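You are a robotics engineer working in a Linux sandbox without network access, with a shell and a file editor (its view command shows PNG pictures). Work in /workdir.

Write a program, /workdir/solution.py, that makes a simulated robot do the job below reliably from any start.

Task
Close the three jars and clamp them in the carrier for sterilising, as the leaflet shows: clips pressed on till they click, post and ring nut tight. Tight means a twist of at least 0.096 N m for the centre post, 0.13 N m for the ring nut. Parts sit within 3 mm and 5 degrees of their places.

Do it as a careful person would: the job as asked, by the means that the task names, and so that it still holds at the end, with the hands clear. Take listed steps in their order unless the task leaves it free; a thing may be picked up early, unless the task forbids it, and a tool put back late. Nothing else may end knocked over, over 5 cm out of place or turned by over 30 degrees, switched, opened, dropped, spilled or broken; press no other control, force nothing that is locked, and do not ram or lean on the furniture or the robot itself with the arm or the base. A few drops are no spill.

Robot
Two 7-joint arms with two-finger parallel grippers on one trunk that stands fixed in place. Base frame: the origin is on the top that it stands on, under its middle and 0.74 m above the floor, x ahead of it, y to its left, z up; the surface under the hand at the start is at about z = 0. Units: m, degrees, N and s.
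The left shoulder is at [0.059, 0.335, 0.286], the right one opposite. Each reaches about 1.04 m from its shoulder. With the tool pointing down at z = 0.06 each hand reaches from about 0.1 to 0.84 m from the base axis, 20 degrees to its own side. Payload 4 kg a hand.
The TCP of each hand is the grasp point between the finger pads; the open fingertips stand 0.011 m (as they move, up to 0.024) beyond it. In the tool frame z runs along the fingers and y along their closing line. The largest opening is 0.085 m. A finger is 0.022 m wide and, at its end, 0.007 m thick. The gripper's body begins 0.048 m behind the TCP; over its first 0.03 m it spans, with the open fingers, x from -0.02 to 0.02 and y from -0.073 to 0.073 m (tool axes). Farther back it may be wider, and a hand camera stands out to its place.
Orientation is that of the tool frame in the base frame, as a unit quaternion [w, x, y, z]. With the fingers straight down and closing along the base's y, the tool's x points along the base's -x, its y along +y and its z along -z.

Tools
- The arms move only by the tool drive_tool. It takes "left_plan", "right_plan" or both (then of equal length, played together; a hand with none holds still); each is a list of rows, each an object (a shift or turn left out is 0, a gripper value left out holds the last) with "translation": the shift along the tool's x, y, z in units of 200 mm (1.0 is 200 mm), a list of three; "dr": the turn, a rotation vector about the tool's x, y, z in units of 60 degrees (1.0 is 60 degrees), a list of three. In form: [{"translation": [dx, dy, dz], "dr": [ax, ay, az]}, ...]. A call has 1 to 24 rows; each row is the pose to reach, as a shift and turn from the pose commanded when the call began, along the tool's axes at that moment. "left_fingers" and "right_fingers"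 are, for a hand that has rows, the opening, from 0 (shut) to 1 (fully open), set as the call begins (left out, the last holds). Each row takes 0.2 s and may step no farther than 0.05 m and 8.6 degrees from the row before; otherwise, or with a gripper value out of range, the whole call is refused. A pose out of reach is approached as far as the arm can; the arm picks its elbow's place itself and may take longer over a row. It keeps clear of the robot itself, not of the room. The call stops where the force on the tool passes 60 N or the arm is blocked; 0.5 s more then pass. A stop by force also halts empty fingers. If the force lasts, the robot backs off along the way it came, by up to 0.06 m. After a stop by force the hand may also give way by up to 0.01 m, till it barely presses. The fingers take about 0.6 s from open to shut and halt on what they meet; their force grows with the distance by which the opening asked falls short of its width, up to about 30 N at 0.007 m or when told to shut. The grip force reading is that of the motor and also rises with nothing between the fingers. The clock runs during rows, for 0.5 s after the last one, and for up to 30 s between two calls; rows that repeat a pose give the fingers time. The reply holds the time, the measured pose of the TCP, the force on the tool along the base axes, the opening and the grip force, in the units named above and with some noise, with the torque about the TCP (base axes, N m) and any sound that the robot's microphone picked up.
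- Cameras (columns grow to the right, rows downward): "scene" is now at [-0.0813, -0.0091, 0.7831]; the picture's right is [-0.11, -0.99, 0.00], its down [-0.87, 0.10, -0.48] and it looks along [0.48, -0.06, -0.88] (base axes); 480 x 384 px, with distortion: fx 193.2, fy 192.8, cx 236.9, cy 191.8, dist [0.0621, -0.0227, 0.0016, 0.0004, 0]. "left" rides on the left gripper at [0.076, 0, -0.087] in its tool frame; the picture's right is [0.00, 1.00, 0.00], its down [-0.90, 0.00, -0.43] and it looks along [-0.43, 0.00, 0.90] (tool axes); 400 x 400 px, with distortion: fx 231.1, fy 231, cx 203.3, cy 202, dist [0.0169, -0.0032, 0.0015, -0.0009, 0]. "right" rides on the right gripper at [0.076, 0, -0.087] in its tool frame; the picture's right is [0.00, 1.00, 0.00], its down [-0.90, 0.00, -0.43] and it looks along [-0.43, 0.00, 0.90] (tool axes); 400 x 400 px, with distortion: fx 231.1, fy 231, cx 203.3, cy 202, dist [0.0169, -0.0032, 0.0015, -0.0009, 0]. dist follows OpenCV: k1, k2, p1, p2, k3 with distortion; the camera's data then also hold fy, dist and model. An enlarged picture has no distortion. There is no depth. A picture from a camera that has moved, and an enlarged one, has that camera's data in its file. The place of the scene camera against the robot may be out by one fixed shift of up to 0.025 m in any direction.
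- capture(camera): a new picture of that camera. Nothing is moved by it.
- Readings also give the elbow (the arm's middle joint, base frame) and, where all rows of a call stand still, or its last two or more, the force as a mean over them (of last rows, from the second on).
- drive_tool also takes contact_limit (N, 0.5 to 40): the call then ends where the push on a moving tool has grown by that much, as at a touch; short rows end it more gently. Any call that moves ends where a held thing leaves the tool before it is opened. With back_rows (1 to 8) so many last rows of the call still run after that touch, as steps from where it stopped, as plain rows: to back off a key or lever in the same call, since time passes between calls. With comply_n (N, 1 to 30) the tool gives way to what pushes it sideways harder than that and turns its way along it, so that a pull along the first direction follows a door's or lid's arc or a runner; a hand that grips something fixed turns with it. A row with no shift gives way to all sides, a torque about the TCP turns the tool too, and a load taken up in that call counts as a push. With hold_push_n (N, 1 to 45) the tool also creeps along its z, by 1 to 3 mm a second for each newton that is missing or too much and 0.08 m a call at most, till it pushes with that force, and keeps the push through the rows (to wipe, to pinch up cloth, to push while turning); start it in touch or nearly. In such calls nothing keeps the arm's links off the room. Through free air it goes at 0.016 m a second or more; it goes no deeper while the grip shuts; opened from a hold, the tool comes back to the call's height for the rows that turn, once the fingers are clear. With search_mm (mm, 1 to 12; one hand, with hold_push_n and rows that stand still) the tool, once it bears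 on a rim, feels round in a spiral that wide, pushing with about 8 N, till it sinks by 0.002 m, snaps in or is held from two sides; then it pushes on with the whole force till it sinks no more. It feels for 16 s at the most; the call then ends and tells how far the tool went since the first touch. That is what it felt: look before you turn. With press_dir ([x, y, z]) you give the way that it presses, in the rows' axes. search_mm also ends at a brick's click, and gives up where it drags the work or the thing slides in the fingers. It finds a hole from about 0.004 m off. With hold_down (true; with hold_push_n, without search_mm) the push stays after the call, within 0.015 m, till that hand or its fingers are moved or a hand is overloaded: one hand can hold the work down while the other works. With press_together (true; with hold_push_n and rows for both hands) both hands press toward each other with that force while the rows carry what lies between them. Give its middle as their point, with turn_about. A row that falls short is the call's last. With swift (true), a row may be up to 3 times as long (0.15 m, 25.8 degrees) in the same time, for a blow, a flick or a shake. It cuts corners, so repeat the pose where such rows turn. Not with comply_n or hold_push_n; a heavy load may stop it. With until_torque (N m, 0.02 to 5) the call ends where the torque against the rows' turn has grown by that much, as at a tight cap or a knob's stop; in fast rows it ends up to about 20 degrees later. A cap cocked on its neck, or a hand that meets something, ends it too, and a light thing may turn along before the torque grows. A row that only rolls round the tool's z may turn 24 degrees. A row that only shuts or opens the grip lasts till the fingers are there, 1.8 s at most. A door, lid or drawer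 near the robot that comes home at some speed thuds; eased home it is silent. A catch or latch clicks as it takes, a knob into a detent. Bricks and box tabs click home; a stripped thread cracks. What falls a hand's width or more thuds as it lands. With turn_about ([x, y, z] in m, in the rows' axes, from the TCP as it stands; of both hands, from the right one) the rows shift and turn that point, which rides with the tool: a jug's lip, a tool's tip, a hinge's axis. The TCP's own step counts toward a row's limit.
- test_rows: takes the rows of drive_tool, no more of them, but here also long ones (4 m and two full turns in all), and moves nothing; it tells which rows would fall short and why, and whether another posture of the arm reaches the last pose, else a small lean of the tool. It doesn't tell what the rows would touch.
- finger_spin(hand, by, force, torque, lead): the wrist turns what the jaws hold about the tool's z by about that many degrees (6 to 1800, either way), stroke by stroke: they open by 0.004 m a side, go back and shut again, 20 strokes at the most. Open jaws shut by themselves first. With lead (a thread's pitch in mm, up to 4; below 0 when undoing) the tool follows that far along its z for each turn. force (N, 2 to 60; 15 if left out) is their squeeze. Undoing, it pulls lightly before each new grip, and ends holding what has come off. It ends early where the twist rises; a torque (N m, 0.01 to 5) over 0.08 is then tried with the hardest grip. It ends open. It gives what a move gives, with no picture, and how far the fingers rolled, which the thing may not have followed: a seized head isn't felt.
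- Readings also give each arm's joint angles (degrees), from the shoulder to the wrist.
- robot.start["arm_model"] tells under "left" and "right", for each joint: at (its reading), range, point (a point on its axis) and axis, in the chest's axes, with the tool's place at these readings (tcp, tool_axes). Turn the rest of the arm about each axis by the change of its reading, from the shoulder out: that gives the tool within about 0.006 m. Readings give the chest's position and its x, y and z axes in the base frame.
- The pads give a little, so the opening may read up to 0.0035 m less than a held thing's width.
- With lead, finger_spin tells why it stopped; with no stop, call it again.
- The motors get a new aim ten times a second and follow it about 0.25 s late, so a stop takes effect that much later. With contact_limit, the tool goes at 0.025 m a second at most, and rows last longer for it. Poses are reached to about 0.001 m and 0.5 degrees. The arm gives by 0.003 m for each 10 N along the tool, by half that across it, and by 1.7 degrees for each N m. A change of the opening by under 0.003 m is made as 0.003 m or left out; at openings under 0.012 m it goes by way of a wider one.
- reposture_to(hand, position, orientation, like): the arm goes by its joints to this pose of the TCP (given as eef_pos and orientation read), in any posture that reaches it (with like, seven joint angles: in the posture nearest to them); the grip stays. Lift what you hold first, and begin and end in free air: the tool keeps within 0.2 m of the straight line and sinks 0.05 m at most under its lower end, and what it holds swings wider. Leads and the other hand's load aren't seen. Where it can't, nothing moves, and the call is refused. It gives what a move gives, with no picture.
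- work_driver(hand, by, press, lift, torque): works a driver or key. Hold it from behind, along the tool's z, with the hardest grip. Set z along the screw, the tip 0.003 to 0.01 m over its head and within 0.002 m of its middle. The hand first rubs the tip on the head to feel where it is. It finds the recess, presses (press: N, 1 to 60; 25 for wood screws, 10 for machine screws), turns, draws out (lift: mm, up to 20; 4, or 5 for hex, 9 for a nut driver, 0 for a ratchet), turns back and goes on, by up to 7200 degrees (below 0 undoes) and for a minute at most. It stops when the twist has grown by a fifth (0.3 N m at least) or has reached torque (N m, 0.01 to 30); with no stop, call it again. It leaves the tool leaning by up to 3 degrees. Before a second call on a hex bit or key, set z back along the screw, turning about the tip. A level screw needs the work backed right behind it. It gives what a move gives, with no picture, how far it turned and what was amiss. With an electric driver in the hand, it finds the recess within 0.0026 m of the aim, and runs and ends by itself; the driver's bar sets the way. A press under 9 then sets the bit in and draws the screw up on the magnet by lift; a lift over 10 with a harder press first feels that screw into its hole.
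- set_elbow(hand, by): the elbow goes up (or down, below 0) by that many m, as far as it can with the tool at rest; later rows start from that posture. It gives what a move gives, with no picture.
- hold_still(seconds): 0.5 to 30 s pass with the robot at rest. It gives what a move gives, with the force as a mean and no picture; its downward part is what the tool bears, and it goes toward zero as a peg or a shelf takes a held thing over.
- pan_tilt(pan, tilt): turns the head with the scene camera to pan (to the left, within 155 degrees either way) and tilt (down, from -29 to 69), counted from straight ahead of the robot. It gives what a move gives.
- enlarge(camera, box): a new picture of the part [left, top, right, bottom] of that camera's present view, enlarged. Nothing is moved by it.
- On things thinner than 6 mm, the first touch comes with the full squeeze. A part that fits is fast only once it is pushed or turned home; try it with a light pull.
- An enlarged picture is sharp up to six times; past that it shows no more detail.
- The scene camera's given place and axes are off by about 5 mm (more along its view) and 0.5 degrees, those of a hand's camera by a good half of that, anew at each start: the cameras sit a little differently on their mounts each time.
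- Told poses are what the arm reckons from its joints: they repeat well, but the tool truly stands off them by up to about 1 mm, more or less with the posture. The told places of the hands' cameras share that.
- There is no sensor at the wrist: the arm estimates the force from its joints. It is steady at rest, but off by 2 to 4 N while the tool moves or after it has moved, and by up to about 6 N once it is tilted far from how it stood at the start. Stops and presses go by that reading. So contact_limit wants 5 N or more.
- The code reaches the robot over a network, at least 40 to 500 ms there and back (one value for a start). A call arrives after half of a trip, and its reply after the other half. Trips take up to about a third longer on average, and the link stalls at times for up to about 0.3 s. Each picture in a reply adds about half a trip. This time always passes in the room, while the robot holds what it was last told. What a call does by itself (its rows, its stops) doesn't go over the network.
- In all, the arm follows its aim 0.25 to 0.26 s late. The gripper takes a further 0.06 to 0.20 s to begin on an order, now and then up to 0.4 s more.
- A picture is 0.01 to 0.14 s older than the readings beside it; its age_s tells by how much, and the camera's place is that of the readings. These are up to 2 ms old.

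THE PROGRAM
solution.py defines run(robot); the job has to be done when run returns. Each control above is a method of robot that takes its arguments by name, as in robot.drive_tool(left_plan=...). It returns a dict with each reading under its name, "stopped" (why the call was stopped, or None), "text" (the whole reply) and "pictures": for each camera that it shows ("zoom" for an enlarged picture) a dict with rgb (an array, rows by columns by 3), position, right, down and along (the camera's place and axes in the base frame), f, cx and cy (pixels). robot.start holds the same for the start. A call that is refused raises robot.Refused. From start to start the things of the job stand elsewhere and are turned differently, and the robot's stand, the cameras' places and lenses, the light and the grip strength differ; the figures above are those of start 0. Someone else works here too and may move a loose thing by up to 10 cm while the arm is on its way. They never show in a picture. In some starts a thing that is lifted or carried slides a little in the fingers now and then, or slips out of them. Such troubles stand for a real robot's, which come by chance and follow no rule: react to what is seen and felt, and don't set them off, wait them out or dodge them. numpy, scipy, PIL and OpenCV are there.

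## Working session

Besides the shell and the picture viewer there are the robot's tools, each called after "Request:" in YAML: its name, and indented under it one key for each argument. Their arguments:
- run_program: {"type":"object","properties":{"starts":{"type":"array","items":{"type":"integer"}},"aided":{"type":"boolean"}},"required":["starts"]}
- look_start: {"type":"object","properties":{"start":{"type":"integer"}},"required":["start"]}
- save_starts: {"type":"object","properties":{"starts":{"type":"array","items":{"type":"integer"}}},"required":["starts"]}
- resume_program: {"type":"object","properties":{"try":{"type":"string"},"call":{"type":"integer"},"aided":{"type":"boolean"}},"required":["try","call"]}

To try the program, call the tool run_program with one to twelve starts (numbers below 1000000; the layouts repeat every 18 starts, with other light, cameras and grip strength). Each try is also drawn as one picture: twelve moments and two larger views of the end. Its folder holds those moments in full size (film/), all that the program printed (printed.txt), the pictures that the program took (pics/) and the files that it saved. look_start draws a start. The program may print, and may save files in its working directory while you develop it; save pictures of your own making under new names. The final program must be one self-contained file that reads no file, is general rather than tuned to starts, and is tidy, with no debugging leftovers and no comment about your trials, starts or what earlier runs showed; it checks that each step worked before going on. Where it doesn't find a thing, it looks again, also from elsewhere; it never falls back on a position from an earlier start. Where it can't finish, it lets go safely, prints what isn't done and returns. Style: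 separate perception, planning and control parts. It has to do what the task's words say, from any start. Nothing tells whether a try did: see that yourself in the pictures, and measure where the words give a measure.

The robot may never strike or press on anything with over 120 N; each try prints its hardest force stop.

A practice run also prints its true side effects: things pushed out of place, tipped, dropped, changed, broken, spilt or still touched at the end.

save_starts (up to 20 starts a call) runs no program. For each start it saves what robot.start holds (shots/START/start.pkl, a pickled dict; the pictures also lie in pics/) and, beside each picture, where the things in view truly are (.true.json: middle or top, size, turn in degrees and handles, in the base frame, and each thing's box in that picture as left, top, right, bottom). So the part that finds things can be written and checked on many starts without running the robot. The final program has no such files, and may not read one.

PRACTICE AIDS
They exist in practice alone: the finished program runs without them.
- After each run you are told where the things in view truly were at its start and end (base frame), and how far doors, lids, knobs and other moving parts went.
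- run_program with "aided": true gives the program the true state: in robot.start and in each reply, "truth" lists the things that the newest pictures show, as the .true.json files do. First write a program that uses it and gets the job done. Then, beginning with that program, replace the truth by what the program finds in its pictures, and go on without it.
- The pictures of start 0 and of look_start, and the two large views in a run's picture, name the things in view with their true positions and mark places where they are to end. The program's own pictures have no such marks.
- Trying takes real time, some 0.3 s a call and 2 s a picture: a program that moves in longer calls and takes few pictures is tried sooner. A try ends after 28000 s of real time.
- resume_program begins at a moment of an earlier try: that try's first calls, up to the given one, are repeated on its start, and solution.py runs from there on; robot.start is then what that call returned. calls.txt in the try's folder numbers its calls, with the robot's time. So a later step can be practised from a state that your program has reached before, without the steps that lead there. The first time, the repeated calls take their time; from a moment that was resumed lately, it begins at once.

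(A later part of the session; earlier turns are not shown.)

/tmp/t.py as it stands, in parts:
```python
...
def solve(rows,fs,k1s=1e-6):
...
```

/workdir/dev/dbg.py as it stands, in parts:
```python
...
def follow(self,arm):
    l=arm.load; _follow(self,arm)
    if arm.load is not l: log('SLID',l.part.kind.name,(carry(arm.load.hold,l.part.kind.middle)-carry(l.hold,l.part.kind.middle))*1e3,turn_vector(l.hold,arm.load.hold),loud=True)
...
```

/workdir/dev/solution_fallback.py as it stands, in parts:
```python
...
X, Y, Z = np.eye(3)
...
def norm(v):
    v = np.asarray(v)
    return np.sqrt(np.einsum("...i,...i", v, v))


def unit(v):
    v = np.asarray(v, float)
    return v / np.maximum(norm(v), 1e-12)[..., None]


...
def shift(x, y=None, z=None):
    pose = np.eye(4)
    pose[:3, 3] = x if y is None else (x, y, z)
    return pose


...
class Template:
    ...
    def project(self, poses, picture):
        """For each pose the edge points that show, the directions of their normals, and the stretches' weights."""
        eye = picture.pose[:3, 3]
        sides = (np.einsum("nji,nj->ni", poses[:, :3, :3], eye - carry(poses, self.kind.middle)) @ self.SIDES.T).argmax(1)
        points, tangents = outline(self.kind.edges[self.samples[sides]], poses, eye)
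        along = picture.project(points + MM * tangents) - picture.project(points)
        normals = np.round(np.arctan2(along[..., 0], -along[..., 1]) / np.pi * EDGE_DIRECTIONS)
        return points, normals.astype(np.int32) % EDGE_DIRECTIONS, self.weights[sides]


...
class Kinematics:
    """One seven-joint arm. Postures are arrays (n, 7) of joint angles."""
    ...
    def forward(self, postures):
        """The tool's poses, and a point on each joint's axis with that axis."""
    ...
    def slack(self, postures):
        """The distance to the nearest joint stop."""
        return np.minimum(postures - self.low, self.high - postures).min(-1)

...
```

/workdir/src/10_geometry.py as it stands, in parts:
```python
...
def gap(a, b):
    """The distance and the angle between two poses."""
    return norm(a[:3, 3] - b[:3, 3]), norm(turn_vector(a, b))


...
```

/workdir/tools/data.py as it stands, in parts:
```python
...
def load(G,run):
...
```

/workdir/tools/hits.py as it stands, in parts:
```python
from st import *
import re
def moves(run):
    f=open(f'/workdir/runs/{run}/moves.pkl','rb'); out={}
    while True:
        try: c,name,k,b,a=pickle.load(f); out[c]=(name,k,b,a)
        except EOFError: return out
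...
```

```bash
cd /workdir; cat tools/st.py; cat dev/dbg.py | head -120; ls runs | tail -30
```

```text
"""A planning scene from a state that a development run saved."""
from pc2 import *
import glob
KK={k.name:k for k in (BOARD,STICKS,CARRIER,POST,JAR,SEAL,LID,CLIP,HOLDER,NUT)}
def scene(run,n,call=None):
    S=pickle.load(open(f'/workdir/runs/{run}/state{n}.pkl','rb')); m=mock.Mock(int(run.split('start')[1]),G); crew=Crew(Link(m),S['board']); sp=crew.space
    for name,pose,*flags in S['parts']:
        p=Part(KK[name],pose); p.held,p.lost,p.fitted=flags; sp.parts.append(p)
    seats=assembly(sp.parts[0])
    for seat,i in zip(seats,S['seats']): seat.part=None if i is None else sp.parts[i]
    if call:
        f=open(f'/workdir/runs/{run}/moves.pkl','rb')
        while True:
            c,name,k,b,a=pickle.load(f)
            if c>=call: break
        for h in m.k: m.q[h]=np.array(a[h+'_joint angles']); m.aim[h]=m.k[h].forward(m.q[h][None])[0][0]
        crew.arms[0].link.call('hold_still',seconds=0.5)
        for arm,s in zip(crew.arms,S['arms']): arm.aim=arm.tool; arm.rest_posture=s['rest']; arm.resting=s['resting']
    else:
        for arm in sorted(crew.arms,key=lambda a:a.side): crew.send_to_rest(arm)
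    return crew,sp,Planner(sp),seats
def say(mv): return f'{mv.arm.side} {mv.part.kind.name} {pp(mv.part.pose)} w{mv.grip.width*1e3:.0f}/{gap(mv.grip.pose,mv.grip.approach)[1]:.0f} pitch {pitch(mv.part.pose@mv.grip.approach):.0f}->{pitch(mv.goals[0]@mv.grip.pose):.0f} {"SEAT" if mv.seat else "DOWN"} {[pp(g) for g in mv.goals[:3]]} cost {mv.cost:.0f}'
import sys, resource, pickle, time, json, os, base64, traceback, glob
from PIL import Image, ImageDraw
np.set_printoptions(precision=1,suppress=True,linewidth=200)
KINDS={k.name:k for k in (BOARD,STICKS,CARRIER,POST,JAR,SEAL,LID,CLIP,HOLDER,NUT)}
class D:
    t0=time.time(); setbacks=0; n=0; t=0.0; truth=[]; lines=[]; fits=[]; job=None; pics=0; things={}
def log(*a,loud=False):
    s=f'[{D.n}|{D.t:.0f}s] '+' '.join(str(x) for x in a)
    with open('log.txt','a') as f: f.write(s+'\n')
    if loud: print(s)
def pp(pose):
    return '(%.1f,%.1f,%.1f|y%.1f t%.1f)'%(*(pose[:3,3]*1e3),bearing(pose[:3,0]),angle_between(pose[:3,2],Z))
def true_near(kind,point):
    c=[t for t in D.truth if t['name'].split()[-1]==kind.name or (kind is CARRIER and 'base' in t['name'])]
    if not c: return ''
    t=min(c,key=lambda t:norm(np.array(t['centre'])-point))
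    return 'TRUE(%.0f,%.0f,%.0f|y%.0f t%.0f z%.0f-%.0f)'%(*(np.array(t['centre'])*1e3),t.get('yaw',0),t.get('tilt',0),*(np.array(t['foot_top_z'])*1e3))
_call=Link.call
def call(self,name,**k):
    D.n+=1; self.before=self.readings
    try: r=_call(self,name,**k)
    except Setback as e: log('!! REFUSED',str(e)[:140],loud=True); raise
    D.t=r.get('time_s',D.t)
    if name in('drive_tool','reposture_to'):
        with open('moves.pkl','ab') as f: pickle.dump((D.n,name,k,{a:b for a,b in self.before.items() if 'joint' in a or 'eef' in a or 'orient' in a},{a:b for a,b in r.items() if 'joint' in a or 'eef' in a or 'orient' in a or a=='stopped'}),f)
    if D.t>globals().get('SIM_LIMIT',3200) or time.time()-D.t0>60*globals().get('REAL_LIMIT',110): raise Enough('out of time')
    if r.get('truth'): D.truth=r['truth']
    D.camera=k.get('camera')
    extra=[l for l in r['text'].split('\n') if l and not l.startswith(('left_','right_','chest','head','time_s')) and 'joints allow' not in l]
    side='left' if 'left_plan' in k else 'right' if 'right_plan' in k else k.get('hand')
    if side:
        opts={a.replace(side+'_',''):round(b,3) for a,b in k.items() if not a.endswith('plan') and a not in('position','orientation','like','hand')}
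        log('    .',name[:5],side[0],len(k.get(side+'_plan',())),opts or '',np.array(r[side+'_eef_pos'])*1e3,'F',r[side+'_wrist_force'],'Mz',r[side+'_moment'][2],'o',r[side+'_opening'],'g',r[side+'_gripper_force'],[e[:110] for e in extra] or '')
        if r.get('stopped') and not({'contact_limit','until_torque','torque','search_mm'}&set(k)): log('!!',name,r['stopped'][:100],loud=True); log('   posture',r[side+'_joint angles'])
    return r
Link.call=call
_pinit=Picture.__init__
def pinit(self,data,camera,tool=np.eye(4),hand=()):
    _pinit(self,data,camera,tool,hand); self.n=D.n
    os.makedirs('p',exist_ok=True)
    pickle.dump(dict(data={k:(np.asarray(v) if k=='rgb' else v) for k,v in data.items()},side=D.camera,tool=tool,mount=camera.mount,error=camera.error,cast=camera.cast,hand=[(s.half,s.pose) for s in hand],truth=D.truth),open(f'p/{D.n}.pkl','wb'))
Picture.__init__=pinit
def overlay(fit,tag,k=2):
    ims=[]
    for t in fit.traces:
        miss,w=t.match(fit.pose,0.0004)
        im=(255*(t.picture.rgb/255)**(1/1.3)).astype(np.uint8); im=cv2.resize(im,None,fx=k,fy=k,interpolation=cv2.INTER_CUBIC)
        for p,ww in zip(t.pixels,w):
            cv2.circle(im,tuple(int(round(v*16)) for v in (p+0.5)*k-0.5),int(16*1.0),(0,255,255) if ww>0.35 else (255,0,255),-1,cv2.LINE_AA,4)
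        ims.append(im[:800,:800])
    if ims:
        os.makedirs('o',exist_ok=True); h=min(i.shape[0] for i in ims)
        Image.fromarray(np.concatenate([i[:h] for i in ims],1)).save(f'o/{D.n:04d}_{tag}.jpg',quality=88)
def state(job):
    parts=job.crew.space.parts
    return dict(n=D.n,board=job.crew.space.board,parts=[(p.kind.name,p.pose,p.held,p.lost,p.fitted) for p in parts],
        seats=[parts.index(s.part) if s.part in parts else None for s in job.seats],model=job.link.robot.start['arm_model'],
        arms=[dict(aim=a.aim,error=a.camera.error,mount=a.camera.mount,cast=a.camera.cast,rest=a.rest_posture,resting=a.resting,opening=a.load.opening,hold=a.load.hold,part=parts.index(a.load.part) if a.load.part else None) for a in job.crew.arms])
_fit=Lookout.fit
def fit(self,part,pictures,ties,guess=None,**o):
    f=_fit(self,part,pictures,ties,guess,**o); tag=('held_' if part.held else '')+part.kind.name
    log('  fit',tag,'%.2f/%d c%.2f'%(f.score,f.support,clarity(f)),pp(f.pose),'d',(carry(f.pose,part.kind.middle)-carry(f.guess,part.kind.middle))*1e3,'%.1f'%gap(f.pose,f.guess)[1],true_near(part.kind,part.middle()))
    overlay(f,tag+str(len(glob.glob(f'o/{D.n:04d}_*')))); pickle.dump(dict(kind=part.kind.name,guess=f.guess,pose=f.pose,ties=ties,pics=[p.n for p in pictures],held=part.held,parts=[(p.kind.name,p.pose,p.held,p.lost,p.fitted) for p in self.space.parts if p is not part]),open(f'p/fit{D.n}_{tag}.pkl','wb'))
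    return f
Lookout.fit=fit
_identify=best_fit
def best_fit(kind,point,pictures,*a,**k):
    f=_identify(kind,point,pictures,*a,**k); ok=clarity(f)
    log('  identify',kind.name,'%.2f'%f.score,'c%.2f'%ok,pp(f.pose),'mid',carry(f.pose,kind.middle)*1e3,true_near(kind,point),[p.n for p in pictures]); overlay(f,'id_'+kind.name,1)
    return f
def traced(cls,name,say,loud=False):
    inner=getattr(cls,name)
    def outer(self,*a,**k):
        c=time.process_time()
        try: r=inner(self,*a,**k)
        except Setback as e:
            log(name,'SETBACK',e); raise
        log(name,say(self,r,*a),'cpu %.1f'%(time.process_time()-c),loud=loud); return r
    setattr(cls,name,outer)
def say_move(m): return f'{m.arm.side} {m.part.kind.name} {pp(m.part.pose)} w{m.grip.width*1e3:.0f}/{gap(m.grip.pose,m.grip.approach)[1]:.0f} pitch {pitch(m.part.pose@m.grip.approach):.0f}->{pitch(m.goals[0]@m.grip.pose):.0f} {"SEAT" if m.seat else "DOWN"} {pp(m.goals[0])} cost {m.cost:.0f}'
traced(Planner,'next_move',lambda s,r,*a:say_move(r))
traced(Lookout,'calibrate',lambda s,r,arm:f'{arm.side} {arm.camera.error[:3,3]*1e3} {turn_vector(np.eye(4),arm.camera.error).round(2).tolist()} carrier {pp(s.carrier.pose)}')
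traced(Lookout,'survey',lambda s,r:f'board {pp(s.space.board)} missing {[k.name for k in STOCK if s.missing(k)]}',loud=True)
traced(Handler,'lower',lambda s,r,*a:'%.1f mm above'%(r*1e3))
traced(Handler,'press',lambda s,r,*a:'%.1f mm above'%(r*1e3))
traced(Handler,'pick',lambda s,r,*a:'')
traced(Lookout,'follow_leads',lambda s,r,scan,places:f'{len(places)} places missing {[k.name for k in STOCK if s.missing(k)]}')
traced(Lookout,'inspect',lambda s,r,kind,place:f'{kind.name} {place*1e3} missing {s.missing(kind)}')
traced(Lookout,'find_carrier',lambda s,r,*a:pp(s.carrier.pose))
_tighten=Fitter.tighten
def tighten(stroke,thread):
    L=[]
    def s2(left): L.append(stroke(left)); return L[-1]
    r=_tighten(s2,thread); log('strokes',' '.join('%.0f%s'%(a,'!'*b) for a,b in L)); log('tighten %.0f'%r[0],' '.join('%.0f%s'%(a,'!'*b) for a,b in L if b),r[1],loud=True); return r
Fitter.tighten=staticmethod(tighten)
_seat=Lookout.check_seat
def check_seat(self,part): log('check_seat'); return _seat(self,part)
Lookout.check_seat=check_seat
_let=Handler.let_go
def let_go(arm,opening):
    part=arm.load.part; _let(arm,opening)
    if part and part.kind in(POST,LID,CLIP,NUT) and part.pose[2,3]>0.02: D.job.lookout.fit(part,[arm.shoot(part.middle(),part.kind.radius+0.01)],leeway(4,6))
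Handler.let_go=staticmethod(let_go)
_jinit=Job.__init__
def jinit(self,robot): _jinit(self,robot); D.job=self
Job.__init__=jinit
traced(Handler,'line_up',lambda s,r,*a:pp(r))
def say_hold(s,r,arm,*a):
    l=arm.load; return 'hold %s seen %s'%(pp(l.hold),pp(l.seen))
traced(Lookout,'measure_hold',say_hold)
_follow=Lookout.follow_hold
def follow(self,arm):
    l=arm.load; _follow(self,arm)
    if arm.load is not l: log('SLID',l.part.kind.name,(carry(arm.load.hold,l.part.kind.middle)-carry(l.hold,l.part.kind.middle))*1e3,turn_vector(l.hold,arm.load.hold),loud=True)
Lookout.follow_hold=follow
traced(Arm,'view',lambda s,r,*a:s.side)
class Enough(Exception): pass
_clear=Handler.clear_hand
def clear(self,arm):
    if not sys.exc_info()[0]: return _clear(self,arm)
020_start4
021_start11
021_start14
021_start4
021_start9
022_start11
022_start14
022_start4
022_start9
023_start1
023_start10
023_start2
023_start3
023_start4
023_start5
023_start6
023_start7
023_start8
024_start7
025_start54
025_start55
025_start61
025_start63
025_start65
025_start66
025_start67
025_start68
025_start69
025_start70
025_start71
```

```bash
cd /workdir; cat src/48_moves.py src/70_handler.py
```

```text
# ======================================================================================
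# Planning: the assembly and the moves that build it
# ======================================================================================

ANY_YAW = range(0, 360, 15)
MAX_PITCH, MAX_SLOPE = 60, 32
GRIP_ROOM = 2.5 * MM


class Seat:
    """The place of one part: an offset from its base, and the yaws it may have, in the carrier's axes.

    rise is the height above that place at which the part comes clear of it. Lengths are given in millimetres.
    """

    def __init__(self, kind, carrier, base, offset, rise, yaws=ANY_YAW):
        self.kind, self.carrier, self.base, self.yaws = kind, carrier, base, yaws
        self.offset, self.rise, self.part = np.array(offset) * MM, rise * MM, None

    def support(self):
        return self.base.part if self.base else self.carrier

    def poses(self):
        origin = frame(self.support().pose[:3, 3], self.carrier.pose[:3, 1], Z) @ shift(self.offset)
        return np.array([origin @ turn(Z, yaw) for yaw in self.yaws])

    def nearest_pose(self, pose):
        """The pose on the seat that is turned most like a given one."""
        if self.yaws is ANY_YAW:
            return frame(self.poses()[0, :3, 3], pose[:3, 1], Z)
        return min(self.poses(), key=lambda goal: gap(pose, goal)[1])


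def assembly(carrier):
    """The seats, in the order of the leaflet."""
    post = Seat(POST, carrier, None, (0, 0, 14.3), 14.7)
    jars = [Seat(JAR, carrier, None, ring[:3, 3] / MM + 8.7 * Z, 14) for ring in RING_PLACES]
    holder = Seat(HOLDER, carrier, post, (0, 0, 98.5), 25.8, (0, 120, 240))
    return [post, *jars,
            *(Seat(SEAL, carrier, jar, (0, 0, 70.5), 9.5, [bearing(jar.offset)]) for jar in jars),
            *(Seat(LID, carrier, jar, (0, 0, 73), 7) for jar in jars),
            *(Seat(CLIP, carrier, jar, (0, 0, 63), 25, (30, 210)) for jar in jars),
            holder, Seat(NUT, carrier, holder, (0, 0, 16.2), 10.6)]


def way_in(kind, goal):
    """The poses through which a part comes to its seat, to be let go in the last of them.

    A seal fits too closely to go on level. With its far side tipped up, its inner edge by the tab is
    hooked against the jar's neck; that leaves all the play to the far side, which is then rolled down.
    Last, it draws the jar back to the middle of its ring.
    """
    if kind is not SEAL:
        return [goal]
    return [goal @ shift((23.1 + outward) * MM, 0, height * MM) @ turn(Y, lean) @ shift(-23.1 * MM, 0, 0)
            for outward, height, lean in ((3.5, 13.5, 12), (3.5, 4, 12), (-2.3, 3.2, 12), (-2.3, 1.3, 0), (0.3, 1.3, 0))]


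def way_down(goal, grip, seat=None):
    """The tool's poses as it sets a part down, on its seat or on the board, and draws back."""
    tools = (way_in(seat.kind, goal) if seat else [goal]) @ grip
    return [lifted(goal @ grip, seat.rise + 0.016 if seat else 0.02), *tools, backed_off(tools[-1])]


def resting_on(kind, attitude, spot):
    """The pose in which a kind, turned as given, has its middle over a spot and touches that spot's level."""
    pose = shift(spot) @ attitude @ shift(-kind.middle)
    return lifted(pose, spot[2] - carry(pose, kind.hull)[:, 2].min())


def come_to_rest(kind, pose):
    """The pose that a part takes on the board once it is let go: that of the nearest of its rests."""
    up = max((pose[:3, :3] @ (rest * (side, side, 1)) for rest in kind.rests for side in (1, -1)), key=lambda up: up[2])
    attitude = turn(np.cross(up, Z), angle_between(up, Z)) @ shift(-pose[:3, 3]) @ pose
    return resting_on(kind, attitude, np.r_[carry(pose, kind.middle)[:2], BOARD_TOP])


def with_up(up):
    """Attitudes, turned all ways, in which a direction of a part points up."""
    return [turn(Z, yaw) @ inverse(frame(np.zeros(3), np.cross(up, Z + 0.1 * X), up)) for yaw in range(0, 360, 30)]


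def spun_level(part):
    """A part's pose, where it is round spun about its axis till its y is level."""
    if part.kind.period or part.tilt() < 3:
        return part.pose
    return frame(part.pose[:3, 3], np.cross(Z, part.pose[:3, 2]), part.pose[:3, 2])


class Move:
    """An arm comes along a way, takes a part with a grip and sets it down at one of the goals, maybe on a seat."""

    def __init__(self, arm, part, grip, way, goals, cost, seat):
        self.arm, self.part, self.grip, self.way = arm, part, grip, way
        self.goals, self.cost, self.seat = goals, cost, seat


class Planner:
    """Finds the next move that brings a part nearer to its seat. It rates no more than PATIENCE poses for each way."""

    PATIENCE = 2500
    SPOTS = np.r_[grid(ticks(-0.125, 0.125, 0.05), (-0.27, -0.23, -0.19, -0.15, 0.15, 0.19, 0.23), (BOARD_TOP,)),
                  grid((-0.115,), (-0.1, -0.05, 0, 0.05, 0.1), (BOARD_TOP,))]

    def __init__(self, space):
        self.space, self.failed, self.rated, self.patience = space, [], {}, self.PATIENCE

    def shun(self, move):
        """Makes moves dear that take or leave a part much as this one did."""
        self.failed += [(move.arm, move.way[2]), (move.arm, move.goals[0] @ move.grip.pose)]

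    def failures(self, arm, tools):
        return sum((norm(tools[:, :3, 3] - tool[:3, 3]) < 0.03) & (turns_between(tools, tool) < 25)
                   for other, tool in self.failed if other is arm)

    def usable(self, arm, tools):
        """Whether the hand points far enough down, closes nearly level and is within reach."""
        level = np.abs(tools[:, 2, 1]) < np.sin(np.radians(MAX_SLOPE))
        return (pitch(tools) < MAX_PITCH) & level & arm.kinematics.within_reach(tools)

    def grip_room(self, part, grip, tool):
        """The least clearance of the hand as it closes, lifts and comes in."""
        room = self.space.hand_room(np.array([tool, lifted(tool, 0.02)]), empty_hand(grip.width), [part]).min()
        if room < GRIP_ROOM:
            return room
        way = np.array([backed_off(tool, back) for back in (0, 0.015, 0.03, BACK_OFF)])
        return min(room, self.space.hand_room(way, empty_hand(grip.opening), [part]).min())

    def rate(self, arm, part, grip, tool):
        """The hand's clearance with a grip at a pose, and the arm's stances for it."""
        key = arm, part, grip.width, *np.round(tool[:3].ravel(), 4)
        if key not in self.rated:
            room = self.grip_room(part, grip, tool)
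            self.rated[key] = room, arm.router.stances(tool) if room > GRIP_ROOM else (np.zeros((0, 7)), np.zeros(0))
            self.patience -= 1
        return self.rated[key]

    def holds(self, arm, part, grips, tools, costs, posture):
        """Ways to hold a part with the tool in some poses, each with its grip: (cost, index, posture).

        They are rated in batches, the likelier ones first, and each batch is given with its best first.
        """
        def rated(indices):
            for index in itertools.takewhile(lambda _: self.patience > 0, indices):
                room, stances = self.rate(arm, part, grips[index], tools[index])
                effort, taken = easiest(stances, posture)
                if np.isfinite(effort):
                    yield costs[index] + 15000 * max(0, 0.009 - room) + 0.7 * effort, index, taken

        costs = costs + 0.5 * pitch(tools) + 300 * np.abs(tools[:, 2, 1]) + 200 * self.failures(arm, tools)
        order = np.argsort(costs + 0.3 * turns_between(tools, arm.kinematics.forward(posture[None])[0][0]))
        self.patience -= 0.5
        holds = rated(order[self.usable(arm, tools)[order]])
        while batch := sorted(itertools.islice(holds, 14), key=lambda hold: hold[0]):
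            yield from batch

    def picks(self, arm, part, grips):
        """The grips with which an arm can take a part: (cost, grip, posture)."""
        part.pose = spun_level(part)
        tools = part.pose @ np.reshape([grip.approach for grip in grips], (-1, 4, 4))
        for cost, index, posture in self.holds(arm, part, grips, tools, np.array([grip.cost for grip in grips]), arm.posture):
            yield cost, grips[index], posture

    def places(self, arm, part, grip, goals, posture, seat):
        """The goals at which a part so held can be set down: (cost, index)."""
        costs = 3 * angle_between(goals[:, :3, 2], Z) + 1500 * np.maximum(0, -self.space.aside(arm, goals[:, :3, 3]))
        for cost, index, _ in self.holds(arm, part, [grip] * len(goals), goals @ grip.pose, costs, posture):
            if arm.router.can_follow(way_down(goals[index], grip.pose, seat)):
                yield cost, index

    def way_to(self, part, grip):
        """The tool's poses as it comes from above the clutter, takes a part and lifts it."""
        tool = part.pose @ grip.approach
        height = self.space.clutter() + 5 * MM - empty_hand(grip.opening).lowest(backed_off(tool)[None])[0]
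        return [lifted(backed_off(tool), max(height, 0)), backed_off(tool), tool, lifted(tool, 0.03)]

    def can_take(self, arm, part, grip, way):
        """Whether the arm can go all the way, and the part has room to turn in line with the fingers."""
        turned = carry(way[2] @ inverse(grip.pose), part.kind.outline)
        return nearest(self.space.ground + self.space.furniture, turned).min() > -3 * MM and arm.router.can_follow(way)

    def moves(self, arm, part, grips, goals, seat=None, leads_on=lambda index: True):
        """Moves that bring a part to a goal, on a seat or else to one from which it can be taken further."""
        for cost, grip, posture in self.picks(arm, part, grips):
            way = self.way_to(part, grip)
            if self.can_take(arm, part, grip, way):
                places = (place for place in self.places(arm, part, grip, goals, posture, seat) if leads_on(place[1]))
                for extra, first in itertools.islice(places, 1):
                    others = (goals[index] for _, index in itertools.islice(places, 3))
                    yield Move(arm, part, grip, way, itertools.chain([goals[first]], others), cost + extra, seat)

    def spots(self, arm, part):
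        """A few free places on the board, well apart, where an arm works at ease."""
        spots = carry(self.space.board, self.SPOTS)
        room = nearest(self.space.solids([part]), spots + 0.01 * Z)
        room = np.minimum(room, self.space.furniture_room(spots) - 0.04) - part.kind.radius
        free = (room > 0.012) & (norm((spots - arm.kinematics.shoulder)[:, :2]) > 0.3)
        order = np.argsort(norm(self.SPOTS - (0.01, 0.2 * arm.sign, 0)) - 6 * np.minimum(room, 0.04))
        chosen = []
        for spot in spots[order[free[order]]]:
            if all(norm(spot - other) > 0.07 for other in chosen):
                chosen.append(spot)
        return chosen[:5]

    def seating(self, arm, part, seat):
        return self.moves(arm, part, [grip for grip in GRIPS[part.kind] if grip.seats], seat.poses(), seat)

    def relocation(self, arm, part, seat, grips, attitudes, next_ways):
        """Moves to a spot on the board, in one of some attitudes, from which one of some ways leads on."""
        @functools.cache
        def leads_on(index):
            pose, part.pose = part.pose, come_to_rest(part.kind, goals[index])
            found = any(any(way(self.space.arms_for(part.middle(), arm)[0], part, seat)) for way in next_ways)
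            part.pose = pose
            return found

        goals = [resting_on(part.kind, attitude, spot) for spot in self.spots(arm, part) for attitude in attitudes]
        return self.moves(arm, part, grips, np.reshape(goals, (-1, 4, 4)), leads_on=leads_on)

    def standing_up(self, arm, part, seat):
        """Moves that leave a part standing, or leaning so little that it comes to stand."""
        attitudes = [turn(Z, yaw) @ turn(heading(way), lean) for lean in SAFE_LEANS.get(part.kind, (0,))
                     for way in range(0, 360, 30 if lean else 360) for yaw in range(0, 360, 30)]
        return self.relocation(arm, part, seat, GRIPS[part.kind], attitudes, [self.seating])

    def laying_aside(self, arm, part, seat, grips=None, further=()):
        """Moves that leave a part lying flat, or else as it lies now, but so that it can be seated or stood up next."""
        flat = [attitude for rest in part.kind.rests[1:2] if abs(rest[2]) < 0.5
                for side in (1, -1) for attitude in with_up(rest * (side, side, 1))]
        for attitudes in (flat, with_up(part.pose[2, :3])):
            yield from self.relocation(arm, part, seat, GRIPS[part.kind] if grips is None else grips, attitudes,
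                                       further or [self.seating, self.standing_up])

    def fetching(self, arm, part, seat):
        """Moves that only get a part into the open, where it can be turned as needed."""
        return self.laying_aside(arm, part, seat, further=[self.laying_aside])

    def digging_out(self, arm, part, seat):
        return self.laying_aside(arm, part, seat, skew_grips(part.kind), [self.standing_up, self.laying_aside])

    def next_move(self, seat):
        """The simplest move for any of the loose parts that belong on a seat; one that lies on the carrier goes first."""
        self.rated.clear()
        parts = self.space.loose(seat.kind)
        parts = [part for part in parts if norm((part.middle() - seat.carrier.middle())[:2]) < CARRIER.radius] or parts
        stages = (self.seating,), (self.standing_up, self.laying_aside, self.fetching), (self.digging_out,)
        for choice, way in (pair for ways in stages for pair in itertools.product((0, 1), ways)):
            moves = []
            for part in parts:
                self.patience = self.PATIENCE
                moves += itertools.islice(way(self.space.arms_for(part.middle())[choice], part, seat), 3)
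            if moves:
                move, self.patience = min(moves, key=lambda move: move.cost), self.PATIENCE
                move.goals = list(move.goals)
                return move
        raise Unreachable(f"no {seat.kind.name} can be reached")


# ======================================================================================
# Control: picking and placing
# ======================================================================================

TOUCH = 6.0


class Handler:
    """Takes parts up and sets them down."""

    PROBES = [0 * X] + [radius * MM * heading(angle + 30 * ring) for ring, radius in enumerate((1.1, 2.2))
                        for angle in (0, 180, 60, 240, 120, 300)]

    def __init__(self, crew, lookout):
        self.crew, self.space, self.lookout = crew, crew.space, lookout

    def pick(self, move):
        """Takes the part of a move and lifts it a little."""
        arm, part, grip = self.crew.call_on(move.arm), move.part, move.grip
        arm.set_opening(grip.opening)
        arm.go(*move.way)
        self.lookout.confirm(arm, part)
        try:
            self.close_in(arm, part, grip)
        except Setback:
            self.let_go(arm, grip.opening)
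            raise
        self.lookout.measure_hold(arm, part, grip.width)
        arm.move(lifted(arm.aim, 0.025), step=0.008)
        self.check_hold(arm)

    def close_in(self, arm, part, grip):
        tool = part.pose @ grip.approach
        reply = arm.drive(polyline([arm.aim, backed_off(tool, 0.8 * BACK_OFF), tool], step=0.01), contact_limit=8)
        if reply["stopped"] and gap(arm.tool, tool)[0] > 2 * MM:
            self.lookout.doubt(tool[:3, 3])
            raise Setback(f"the hand met something on its way to the {part.kind.name}")
        arm.true_up(tool)
        if part.kind is SEAL and nearest(self.space.ground, carry(tool, arm.load.corners)).min() < 1.5 * MM:
            arm.move(lifted(tool, -4 * MM), step=1 * MM, contact_limit=TOUCH)
        if not arm.close_on(grip.width):
            part.lost = True
            raise Setback(f"the fingers did not close on the {part.kind.name}")
        part.pose = tool @ inverse(grip.pose)

    @staticmethod
    def feel_hold(arm):
        part = arm.load.part
        part.pose = arm.tool @ arm.load.hold
        if not arm.holds(arm.load.opening):
            raise Setback(f"the {part.kind.name} has slipped out")

    def check_hold(self, arm):
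        """Makes sure that the load is still in the fingers, and follows it where it has slid."""
        self.feel_hold(arm)
        self.lookout.follow_hold(arm)

    def carry_to(self, arm, goals, seat=None):
        """Brings the load above the first goal at which it can be set down, and returns that goal."""
        for goal in goals:
            with contextlib.suppress(Unreachable):
                arm.go(*way_down(goal, inverse(arm.load.hold), seat))
                self.check_hold(arm)
                return goal
        raise Setback(f"there is no free way with the {arm.load.part.kind.name}")

    def lower(self, arm, goal, force=TOUCH):
        """Lowers the load onto a goal till it touches, and returns by how much it stays above."""
        tool = goal @ inverse(arm.load.hold)
        touched = arm.move(lifted(tool, -8 * MM), step=3 * MM, contact_limit=force)["stopped"]
        self.feel_hold(arm)
        height = arm.tool[2, 3] - tool[2, 3]
        if not touched and height < -4 * MM:
            raise Setback(f"the {arm.load.part.kind.name} finds nothing to rest on")
        return height

    @staticmethod
    def let_go(arm, opening):
        if arm.load.part:
            arm.load.part.held = False
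        arm.set_opening(opening)
        arm.move(backed_off(arm.aim), step=0.015)

    def set_down(self, arm, goals):
        """Sets the load down, to be looked at again as it has come to rest."""
        part, goal = arm.load.part, self.carry_to(arm, goals)
        if self.lower(arm, goal) > 8 * MM:
            self.lookout.doubt(goal[:3, 3])
        self.let_go(arm, min(arm.load.opening + 0.02, FULL_OPENING))
        part.lost = True

    def line_up(self, move):
        """Brings the load just over its seat, by pictures of both, and returns the pose in which it is to end."""
        arm, seat = move.arm, move.seat
        self.carry_to(arm, move.goals, seat)
        self.lookout.sight(arm, seat.support())
        goal = seat.nearest_pose(arm.load.part.pose)
        above = lifted(goal, seat.rise + 4 * MM)
        arm.move(above @ inverse(arm.load.hold), step=0.008, settle=1)
        self.check_hold(arm)
        distance, angle = gap(inverse(arm.load.hold), move.grip.pose)
        if distance > 8 * MM or angle > 10:
            raise Setback(f"the {seat.kind.name} has slid too far in the fingers")
        arm.true_up(above @ inverse(arm.load.hold))
        return goal

    def insert(self, arm, goal, slack):
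        """Lowers the lined-up load to within slack of a goal, and returns by how much it stays above.

        Where it catches, it is tried a little to each side.
        """
        above = arm.aim
        for offset in self.PROBES:
            if offset.any():
                arm.drive([above, shift(offset) @ above])
            if (height := self.lower(arm, shift(offset) @ goal)) < slack:
                return height
        raise Setback(f"the {arm.load.part.kind.name} does not go down")

    def press(self, part, grips, force):
        """Bears on a part with the fingertips, held as in one of some grips, and returns by how much they stay above."""
        for arm in self.space.arms_for(part.middle()):
            for grip in sorted(grips, key=lambda grip: gap(arm.aim, part.pose @ grip.pose)[1]):
                tool = part.pose @ grip.pose
                with contextlib.suppress(Unreachable):
                    self.crew.call_on(arm).set_opening(grip.width)
                    arm.go(above := lifted(tool, 0.013), tool)
                    arm.true_up(above)
                    arm.stay(7, hold_push_n=force)
                    height = arm.tool[2, 3] - tool[2, 3]
                    self.let_go(arm, grip.width + 4 * MM)
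                    return height
        raise Unreachable(f"no hand gets over the {part.kind.name}")

    def clear_hand(self, arm):
        """After a setback: puts what the hand still holds back where it came from, or else down where it is."""
        load = arm.load
        if not load.part:
            return
        if arm.holds(load.opening):
            with contextlib.suppress(Setback):
                arm.move(lifted(arm.aim, 0.03), step=0.01, contact_limit=20)
                self.check_hold(arm)
                return self.set_down(arm, [load.origin])
        if arm.holds(load.opening):
            arm.move(lifted(arm.aim, -arm.aim[2, 3]), step=0.01, contact_limit=TOUCH)
        load.part.pose, load.part.held, load.part.lost = arm.tool @ load.hold, False, True
        arm.set_opening(min(load.opening + 0.012, FULL_OPENING))
        tools = arm.aim[None]
        if arm.load.lowest(tools)[0] < self.space.clutter() + 0.01 or self.space.hand_room(tools, arm.load)[0] < 0.025:
            arm.move(backed_off(arm.aim), step=0.015, contact_limit=10)
```

```bash
cd /workdir/tools; export OMP_NUM_THREADS=1; cat > red.py <<'E'
from hits import *
from scipy.spatial.transform import Rotation as R
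def load_all(runs):
    out=[]
    for run in runs:
        ss=sorted(glob.glob(f'/workdir/runs/{run}/state*.pkl'))
        if not ss or not os.path.exists(f'/workdir/runs/{run}/moves.pkl'): continue
        S=pickle.load(open(ss[0],'rb'))
        K={h:Kinematics(S['model'][h],shift(0,0,0.2859)) for h in ('left','right')}
        for c,(name,k,b,a) in moves(run).items():
            if name!='drive_tool' or a.get('stopped') or set(k)&{'hold_push_n','until_torque','contact_limit'}: continue
            h='left' if 'left_plan' in k else 'right'
            q0,q1=np.array(b[h+'_joint angles']),np.array(a[h+'_joint angles'])
            T=K[h].forward(q0[None])[0][0]
            path=[]
            for row in k[h+'_plan']:
                P=np.eye(4); P[:3,:3]=R.from_rotvec(np.radians(np.array(row['dr'])*60)).as_matrix(); P[:3,3]=np.array(row['translation'])*0.2
                path.append(T@P)
            out.append(dict(run=run,c=c,h=h,q0=q0,q1=q1,path=np.array(path),K=K[h],board=S['board']))
    return out
def swivel(K,q):
    _,p,_=K.forward(q[None]); p=p[0]; s,e,w=p[1],p[3],p[5]
    ax=unit(w-s); up=unit(Z-ax*(Z@ax)); side=np.cross(up,ax)
    return np.degrees(np.arctan2((e-s)@side,(e-s)@up))
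if __name__=='__main__':
    import os
    runs=[os.path.basename(r) for r in sorted(glob.glob('/workdir/runs/02[2-5]_*'))]
    M=load_all(runs); print(len(M))
    for m in M:
        K=m['K']; tr,ok=K.follow(m['q0'][None],m['path']); m['pred']=tr[0,-1]; m['trace']=tr[0]
        m['s']=[swivel(K,q) for q in (m['q0'],m['pred'],m['q1'])]
        m['e']=norm(K.forward(m['pred'][None])[1][0,3]-K.forward(m['q1'][None])[1][0,3])
    pickle.dump([{k:v for k,v in m.items()} for m in M],open('/tmp/M.pkl','wb'))
    e=np.array([m['e'] for m in M])*1e3
    print(np.percentile(e,[50,80,90,95,99,99.9]),e.max())
    for m in sorted(M,key=lambda m:-m['e'])[:45]:
        print(m['run'],m['c'],m['h'][0],len(m['path']),'e%.0f'%(m['e']*1e3),np.round(m['q0']).astype(int).tolist(),np.round(m['pred']).astype(int).tolist(),np.round(m['q1']).astype(int).tolist(),np.round(m['s']))
E
sed -i 's/^import re/import re,os/' hits.py; time python red.py
```

```text
9769Traceback (most recent call last):
  File "/workdir/tools/red.py", line 33, in <module>
    pickle.dump([{k:v for k,v in m.items()} for m in M],open('/tmp/M.pkl','wb'))
    ~~~~~~~~~~~^^^^^^^^^^^^^^^^^^^^^^^^^^^^^^^^^^^^^^^^^^^^^^^^^^^^^^^^^^^^^^^^^
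_pickle.PicklingError: Can't pickle <class 'Kinematics'>: attribute lookup Kinematics on builtins failed

real	1m1.754s
user	1m1.252s
sys	0m0.078s
```

```bash
cd /workdir/tools; export OMP_NUM_THREADS=1; sed -i "s/pickle.dump(\[{k:v for k,v in m.items()} for m in M\]/pickle.dump([{k:v for k,v in m.items() if k!='K'} for m in M]/" red.py; time python red.py
```

```text
9769
[ 1.2  2.7  3.8  5.1 25.1 52.5] 121.20010799889403
023_start8 60 r 4 e121 [74, 10, 74, 101, -36, 73, -50] [104, -2, 72, 117, -7, 41, -115] [117, 15, 102, 118, -34, 50, -86] [15. -1. 22.]
023_start6 341 l 24 e83 [15, 51, 7, 88, -30, 77, -22] [-29, 31, -38, 125, -32, 43, 128] [-42, 40, -58, 125, -12, 37, 107] [-5. 20. 35.]
025_start70 1096 r 7 e83 [-14, 28, -67, 123, 34, 53, 57] [58, 36, -30, 123, 52, 41, -37] [78, 32, -3, 124, 33, 30, -18] [-30. -18.  -3.]
023_start1 7 r 4 e69 [17, 8, -23, 110, -1, 50, 123] [22, -16, -48, 128, 21, 45, 61] [5, -23, -56, 128, 8, 42, 77] [-4. 20. 32.]
023_start5 17 r 7 e59 [29, 26, -2, 97, -7, 61, 123] [80, 37, 11, 74, 18, 92, 47] [92, 40, 34, 74, 7, 89, 58] [-1.  6. 22.]
025_start63 550 r 8 e59 [62, 24, 24, 109, -12, 50, -76] [14, 38, 15, 116, -19, 63, 0] [0, 37, -3, 116, -10, 61, -12] [10.  8. -3.]
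025_start69 63 r 7 e58 [16, 28, -19, 97, 2, 60, 116] [71, 37, -6, 75, 26, 94, 40] [84, 37, 18, 75, 15, 90, 50] [-10.  -4.  11.]
025_start68 61 r 4 e57 [81, 19, 71, 115, -41, 52, -68] [138, 26, 102, 119, -19, 44, -118] [136, 33, 106, 119, -30, 49, -107] [23. 37. 48.]
023_start5 239 r 4 e55 [67, 24, 80, 114, -12, 74, 96] [112, 6, 120, 134, 6, 63, 87] [96, 14, 110, 134, -1, 63, 98] [30.  9. 20.]
025_start69 243 l 6 e53 [14, 15, 48, 119, -28, 64, 3] [65, 14, 35, 122, -7, 62, -78] [83, 18, 60, 122, -14, 64, -67] [-14.  -9. -19.]
025_start61 18 r 7 e52 [12, 29, -26, 97, 6, 60, 112] [68, 38, -11, 74, 28, 95, 38] [79, 37, 10, 75, 19, 91, 46] [-14.  -8.   6.]
025_start54 17 l 8 e52 [18, 44, -37, 74, 18, 71, 97] [74, 31, -16, 90, 43, 78, 10] [88, 30, 6, 91, 33, 72, 17] [27.  9. -2.]
023_start4 18 r 7 e51 [8, 30, -33, 97, 9, 61, 108] [65, 38, -17, 74, 31, 96, 35] [76, 36, 4, 75, 22, 92, 44] [-18. -12.   1.]
023_start6 633 r 8 e51 [73, 26, 40, 109, -20, 52, -68] [30, 32, 27, 123, -22, 55, 8] [17, 31, 10, 123, -13, 52, -3] [18. 14.  4.]
023_start8 52 r 7 e50 [21, 31, -8, 89, -3, 64, 123] [73, 39, 7, 71, 22, 91, 50] [83, 40, 28, 72, 11, 88, 59] [-5.  4. 18.]
025_start67 56 r 7 e50 [10, 34, -26, 88, 8, 64, 113] [64, 39, -9, 71, 30, 94, 43] [75, 39, 11, 71, 20, 90, 51] [-16.  -7.   7.]
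025_start54 23 l 8 e50 [28, 27, 24, 98, -46, 75, -10] [79, 44, 40, 73, -19, 74, -101] [86, 49, 57, 74, -32, 78, -92] [-11. -28. -41.]
025_start71 9 r 3 e49 [13, 4, -34, 115, 8, 45, 108] [17, -17, -53, 128, 19, 45, 63] [6, -22, -56, 128, 8, 43, 76] [-3. 23. 32.]
022_start14 200 r 19 e49 [8, 41, -39, 133, -57, 6, -45] [41, 62, 27, 85, 9, 79, -144] [48, 66, 39, 85, 0, 78, -134] [-25.  23.  34.]
025_start55 49 r 7 e47 [11, 34, -25, 88, 7, 64, 114] [65, 39, -8, 71, 29, 94, 44] [75, 39, 11, 71, 20, 90, 52] [-15.  -6.   7.]
025_start67 515 l 15 e47 [57, 43, 15, 72, -11, 66, -116] [1, 10, 8, 91, -1, 79, 37] [-31, 13, -32, 90, 7, 79, 28] [-10.  -2.   9.]
025_start66 126 l 7 e47 [27, 19, 43, 104, -32, 72, -18] [70, 14, 44, 123, -17, 63, -99] [84, 19, 64, 123, -22, 66, -89] [-15. -12. -20.]
025_start71 24 r 4 e47 [46, 16, 27, 111, -27, 50, -46] [73, 31, 34, 94, -10, 61, -98] [82, 35, 49, 94, -19, 64, -90] [ 8. 18. 28.]
025_start54 53 r 7 e47 [11, 34, -26, 88, 8, 65, 114] [64, 40, -9, 70, 29, 94, 44] [74, 39, 11, 71, 20, 91, 52] [-16.  -7.   6.]
023_start6 50 r 7 e46 [19, 32, -12, 89, -1, 64, 121] [71, 39, 3, 71, 24, 91, 48] [81, 40, 22, 71, 14, 89, 56] [-8.  1. 14.]
025_start63 23 r 4 e46 [45, 16, 25, 110, -27, 50, -47] [72, 31, 32, 94, -10, 62, -99] [81, 35, 48, 94, -19, 64, -91] [ 8. 17. 27.]
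023_start7 16 r 7 e46 [9, 29, -30, 98, 8, 60, 110] [66, 38, -15, 75, 30, 95, 36] [76, 36, 4, 75, 21, 92, 44] [-16. -11.   2.]
023_start1 1172 l 9 e46 [-38, 81, -115, 96, 54, 99, 134] [38, 48, -72, 84, 48, 97, 51] [41, 42, -61, 85, 42, 91, 56] [105.  52.  41.]
023_start1 22 r 4 e45 [47, 16, 27, 111, -27, 50, -47] [74, 31, 34, 94, -10, 62, -99] [82, 35, 49, 94, -19, 64, -90] [ 8. 18. 28.]
025_start70 23 r 4 e44 [46, 16, 26, 111, -27, 50, -46] [73, 31, 33, 94, -10, 61, -98] [82, 34, 48, 94, -19, 64, -90] [ 8. 17. 27.]
023_start1 787 r 6 e44 [-7, -21, -44, 114, 4, 69, -135] [-32, -20, -77, 134, 3, 44, -160] [-35, -26, -75, 134, -5, 45, -149] [29. 29. 37.]
025_start68 20 l 12 e44 [-26, 33, -21, 123, -55, 49, 143] [25, 33, 1, 86, -26, 71, 18] [36, 34, 19, 86, -34, 76, 25] [ 12.  -0. -10.]
023_start2 23 r 4 e44 [46, 16, 26, 110, -26, 50, -47] [73, 31, 33, 93, -9, 62, -99] [81, 35, 48, 94, -19, 64, -90] [ 8. 17. 27.]
023_start1 385 l 8 e43 [19, 29, -22, 79, 11, 74, 79] [-28, 31, -44, 89, -6, 64, 166] [-36, 35, -57, 90, 3, 63, 157] [13. 24. 34.]
025_start66 385 l 4 e43 [12, 11, 12, 114, -26, 50, -60] [54, 19, 10, 108, 18, 51, -126] [70, 20, 31, 108, 9, 50, -117] [ -3.  -3. -12.]
023_start10 53 r 7 e43 [15, 33, -19, 88, 3, 65, 118] [68, 39, -2, 70, 26, 93, 47] [77, 39, 15, 71, 18, 90, 54] [-11.  -2.  10.]
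025_start67 23 l 12 e43 [-30, 34, -26, 123, -53, 47, 142] [23, 33, -2, 86, -25, 70, 17] [33, 33, 15, 86, -33, 74, 24] [15.  2. -8.]
025_start66 22 r 4 e42 [46, 17, 26, 110, -27, 50, -47] [73, 32, 34, 93, -10, 62, -98] [81, 35, 48, 93, -19, 65, -89] [ 8. 18. 28.]
025_start68 53 r 7 e42 [15, 33, -19, 88, 3, 65, 117] [67, 39, -3, 70, 27, 93, 46] [76, 39, 14, 71, 18, 90, 53] [-12.  -3.   9.]
023_start10 20 l 12 e41 [-34, 35, -31, 123, -49, 45, 138] [21, 33, -4, 86, -23, 70, 16] [31, 33, 12, 86, -31, 73, 23] [19.  3. -6.]
025_start68 60 r 4 e41 [46, 17, 49, 113, -46, 62, -26] [72, 14, 56, 114, -33, 48, -76] [81, 19, 71, 115, -41, 52, -68] [15. 15. 23.]
025_start70 963 r 4 e40 [30, 18, 30, 124, -18, 44, -42] [64, 21, 47, 130, 8, 35, -94] [72, 25, 60, 130, -4, 35, -81] [ 9. 16. 24.]
023_start1 588 l 4 e39 [54, 10, -21, 109, 25, 47, 24] [20, 9, -23, 112, -6, 37, 102] [-2, 13, -50, 111, 7, 37, 89] [ 5.  5. 13.]
025_start70 933 r 3 e39 [41, 15, -10, 132, 51, 44, 53] [48, 33, -1, 138, 80, 31, 17] [58, 34, 12, 138, 78, 24, 20] [-3. -1.  6.]
023_start5 738 r 6 e39 [66, 65, 113, 114, -55, 84, -102] [78, 79, 107, 81, -50, 110, -136] [79, 74, 99, 81, -45, 104, -140] [86. 97. 88.]
real	1m2.347s
user	1m1.848s
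sys	0m0.141s
```

```bash
cd /workdir/tools; export OMP_NUM_THREADS=1; cat > red2.py <<'E'
from red import *
from scipy.optimize import least_squares
M=pickle.load(open('/tmp/M.pkl','rb'))
S=pickle.load(open(sorted(glob.glob('/workdir/runs/025_start54/state*.pkl'))[0],'rb'))
KS={h:Kinematics(S['model'][h],shift(0,0,0.2859)) for h in ('left','right')}
big=[m for m in M if np.abs(m['q1']-m['q0']).max()>20]
print(len(big))
rng=np.random.default_rng(0)
def pack(ms):
    out={}
    for h in KS:
        mm=[m for m in ms if m['h']==h]; K=KS[h]
        q0=np.array([m['q0'] for m in mm]); q1=np.array([m['q1'] for m in mm])
        P=np.array([[m['path'][min(i,len(m['path'])-1)] for i in range(24)] for m in mm]); n=np.array([len(m['path']) for m in mm])
        out[h]=(q0,q1,P,n,mm)
    return out
def step(K,q,target,w,pull=None):
    tool,points,axes=K.forward(q)
    spin=np.cross(tool[:,:3,:3],target[...,:3,:3],axis=-2).sum(-1)/2
    err=np.c_[target[...,:3,3]-tool[:,:3,3],spin]
    lev=np.concatenate([np.cross(axes,tool[:,None,:3,3]-points),axes],-1)
    lw=lev*w[None,:,None]
    A=np.swapaxes(lev,1,2)@lw+2e-5*np.eye(6)
    if pull is not None: err=err-np.einsum('nji,nj->ni',lev,pull)
    dq=(lw@np.linalg.solve(A,err[...,None]))[...,0]
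    if pull is not None: dq=dq+pull
    return q+np.degrees(dq)
def run(K,q0,P,n,w,pull=None,sub=3):
    q=q0.copy()
    for i in range(n.max()):
        a=n>i
        for j in range(sub): q[a]=step(K,q[a],P[a,i],w,pull(K,q[a]) if pull and j==0 else None)
    return q
def res(D,w,pull=None):
    r=[]
    for h,(q0,q1,P,n,_) in D.items():
        K=KS[h]; q=run(K,q0,P,n,w,pull)
        r.append(K.forward(q)[1][:,3]-K.forward(q1)[1][:,3])
    return np.concatenate(r)
def rep(r): e=norm(r)*1e3; return np.percentile(e,[50,80,90,95,99]).round(1),e.max().round()
if __name__=='__main__':
    D=pack(big)
    print(rep(res(D,np.ones(7))))
    f=least_squares(lambda x:res(D,np.r_[np.exp(x),1]).ravel()*1e3,np.zeros(6),loss='soft_l1',f_scale=5,diff_step=1e-3,max_nfev=12)
    w=np.r_[np.exp(f.x),1]; print(np.round(w,2).tolist(),rep(res(D,w)))
E
time python red2.py
```

```text
3943
(array([ 2. ,  3.6,  5.2, 10.2, 40.8]), np.float64(121.0))
[1.03, 1.03, 1.03, 0.83, 0.97, 0.96, 1.0] (array([ 2.1,  3.7,  5.3,  9.4, 39.1]), np.float64(121.0))
real	0m10.507s
user	0m10.270s
sys	0m0.100s
```

```bash
cd /workdir/tools; export OMP_NUM_THREADS=1; grep -n "def line" -A22 ../src/10_geometry.py; cat > red3.py <<'E'
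from red2 import *
D=pack(big)
r=norm(res(D,np.ones(7)))*1e3
mm=D['left'][4]+D['right'][4]
rows=[]
for m,e in zip(mm,r):
    K=KS[m['h']]; T=np.r_[K.forward(m['q0'][None])[0],m['path']]
    ang=np.array([gap(a,b)[1] for a,b in zip(T[:-1],T[1:])]); d=np.array([gap(a,b)[0] for a,b in zip(T[:-1],T[1:])])
    tr=np.r_[m['q0'][None],m['trace']]
    rows.append((e,ang.max(),d.max()*1e3,np.abs(np.diff(tr,axis=0)).max(),K.slack(tr).min(),np.abs(tr[:,1]).min(),np.abs(tr[:,5]).min(),len(ang),np.abs(tr[-1]-tr[0])[0],np.abs(tr[-1]-tr[0])[6]))
rows=np.array(rows)
for j,name in enumerate('e ang d dq slack j2 j6 n dj1 dj7'.split()):
    if not j: continue
    qs=np.percentile(rows[:,j],[0,10,30,50,70,90,97,100])
    print(name,[f"{a:.0f}-{b:.0f}: {np.percentile(rows[(rows[:,j]>=a)&(rows[:,j]<=b),0],[50,95]).round()}" for a,b in zip(qs[:-1],qs[1:])])
E
python red3.py
```

```text
89:def line(a, b, step=0.04, angle=7.5, extra_turns=0):
90-    """Evenly spaced poses from just after a to b; whole turns about the vertical may be added."""
91-    swing = Rotation.from_matrix(b[:3, :3] @ a[:3, :3].T)
92-    spin = 2 * np.degrees(np.arctan2(*swing.as_quat(canonical=True)[2:]))
93-    lean = (Rotation.from_euler("z", -spin, degrees=True) * swing).as_rotvec(degrees=True)
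94-    spin += 360 * extra_turns
95-    count = max(norm(b[:3, 3] - a[:3, 3]) / step, np.hypot(spin, norm(lean)) / angle, 1)
96-    share = np.linspace(0, 1, int(np.ceil(count - 1e-6)) + 1)[1:, None]
97-    turns = (Rotation.from_rotvec(share * spin * Z, degrees=True)
98-             * Rotation.from_rotvec(share * lean, degrees=True))
99-    poses = np.tile(np.eye(4), (len(share), 1, 1))
100-    poses[:, :3, :3] = turns.as_matrix() @ a[:3, :3]
101-    poses[:, :3, 3] = a[:3, 3] + share * (b[:3, 3] - a[:3, 3])
102-    return poses
103-
104-
105-def polyline(poses, **spacing):
106-    return np.concatenate([line(a, b, **spacing) for a, b in zip(poses, poses[1:])])
107-
108-
109-def ticks(low, high, spacing):
110-    """The middles of equal stretches, none longer than spacing."""
111-    count = max(1, int(np.ceil((high - low) / spacing - 1e-6)))
3943
ang ['0-2: [2. 6.]', '2-7: [2. 8.]', '7-7: [ 2. 22.]', '7-7: [ 2. 21.]', '7-8: [2. 7.]', '8-8: [2. 5.]', '8-8: [2. 4.]']
d ['0-3: [2. 5.]', '3-14: [2. 8.]', '14-24: [2. 7.]', '24-34: [ 2. 26.]', '34-38: [2. 9.]', '38-39: [2. 8.]', '39-40: [2. 8.]']
dq ['2-4: [2. 4.]', '4-6: [2. 5.]', '6-7: [2. 5.]', '7-8: [2. 5.]', '8-11: [2. 6.]', '11-14: [ 5. 46.]', '14-27: [21. 56.]']
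slack ['6-13: [ 2. 26.]', '13-20: [ 2. 17.]', '20-26: [ 2. 10.]', '26-30: [2. 6.]', '30-38: [2. 6.]', '38-46: [2. 5.]', '46-56: [2. 4.]']
j2 ['0-6: [ 2. 10.]', '6-15: [ 2. 20.]', '15-22: [ 2. 16.]', '22-28: [2. 9.]', '28-40: [2. 6.]', '40-49: [2. 6.]', '49-81: [2. 9.]']
j6 ['0-37: [ 2. 27.]', '37-53: [ 2. 21.]', '53-61: [2. 8.]', '61-69: [2. 8.]', '69-79: [2. 5.]', '79-86: [2. 6.]', '86-101: [2. 7.]']
n ['2-4: [ 2. 18.]', '4-4: [ 2. 17.]', '4-7: [ 2. 15.]', '7-10: [2. 9.]', '10-22: [2. 7.]', '22-24: [2. 5.]', '24-24: [2. 5.]']
dj1 ['0-2: [2. 5.]', '2-8: [2. 5.]', '8-16: [2. 5.]', '16-26: [ 2. 10.]', '26-40: [ 2. 17.]', '40-55: [ 2. 45.]', '55-109: [ 4. 46.]']
dj7 ['0-8: [2. 5.]', '8-20: [2. 6.]', '20-29: [2. 5.]', '29-42: [2. 8.]', '42-115: [ 2. 34.]', '115-159: [ 2. 23.]', '159-187: [2. 5.]']
```

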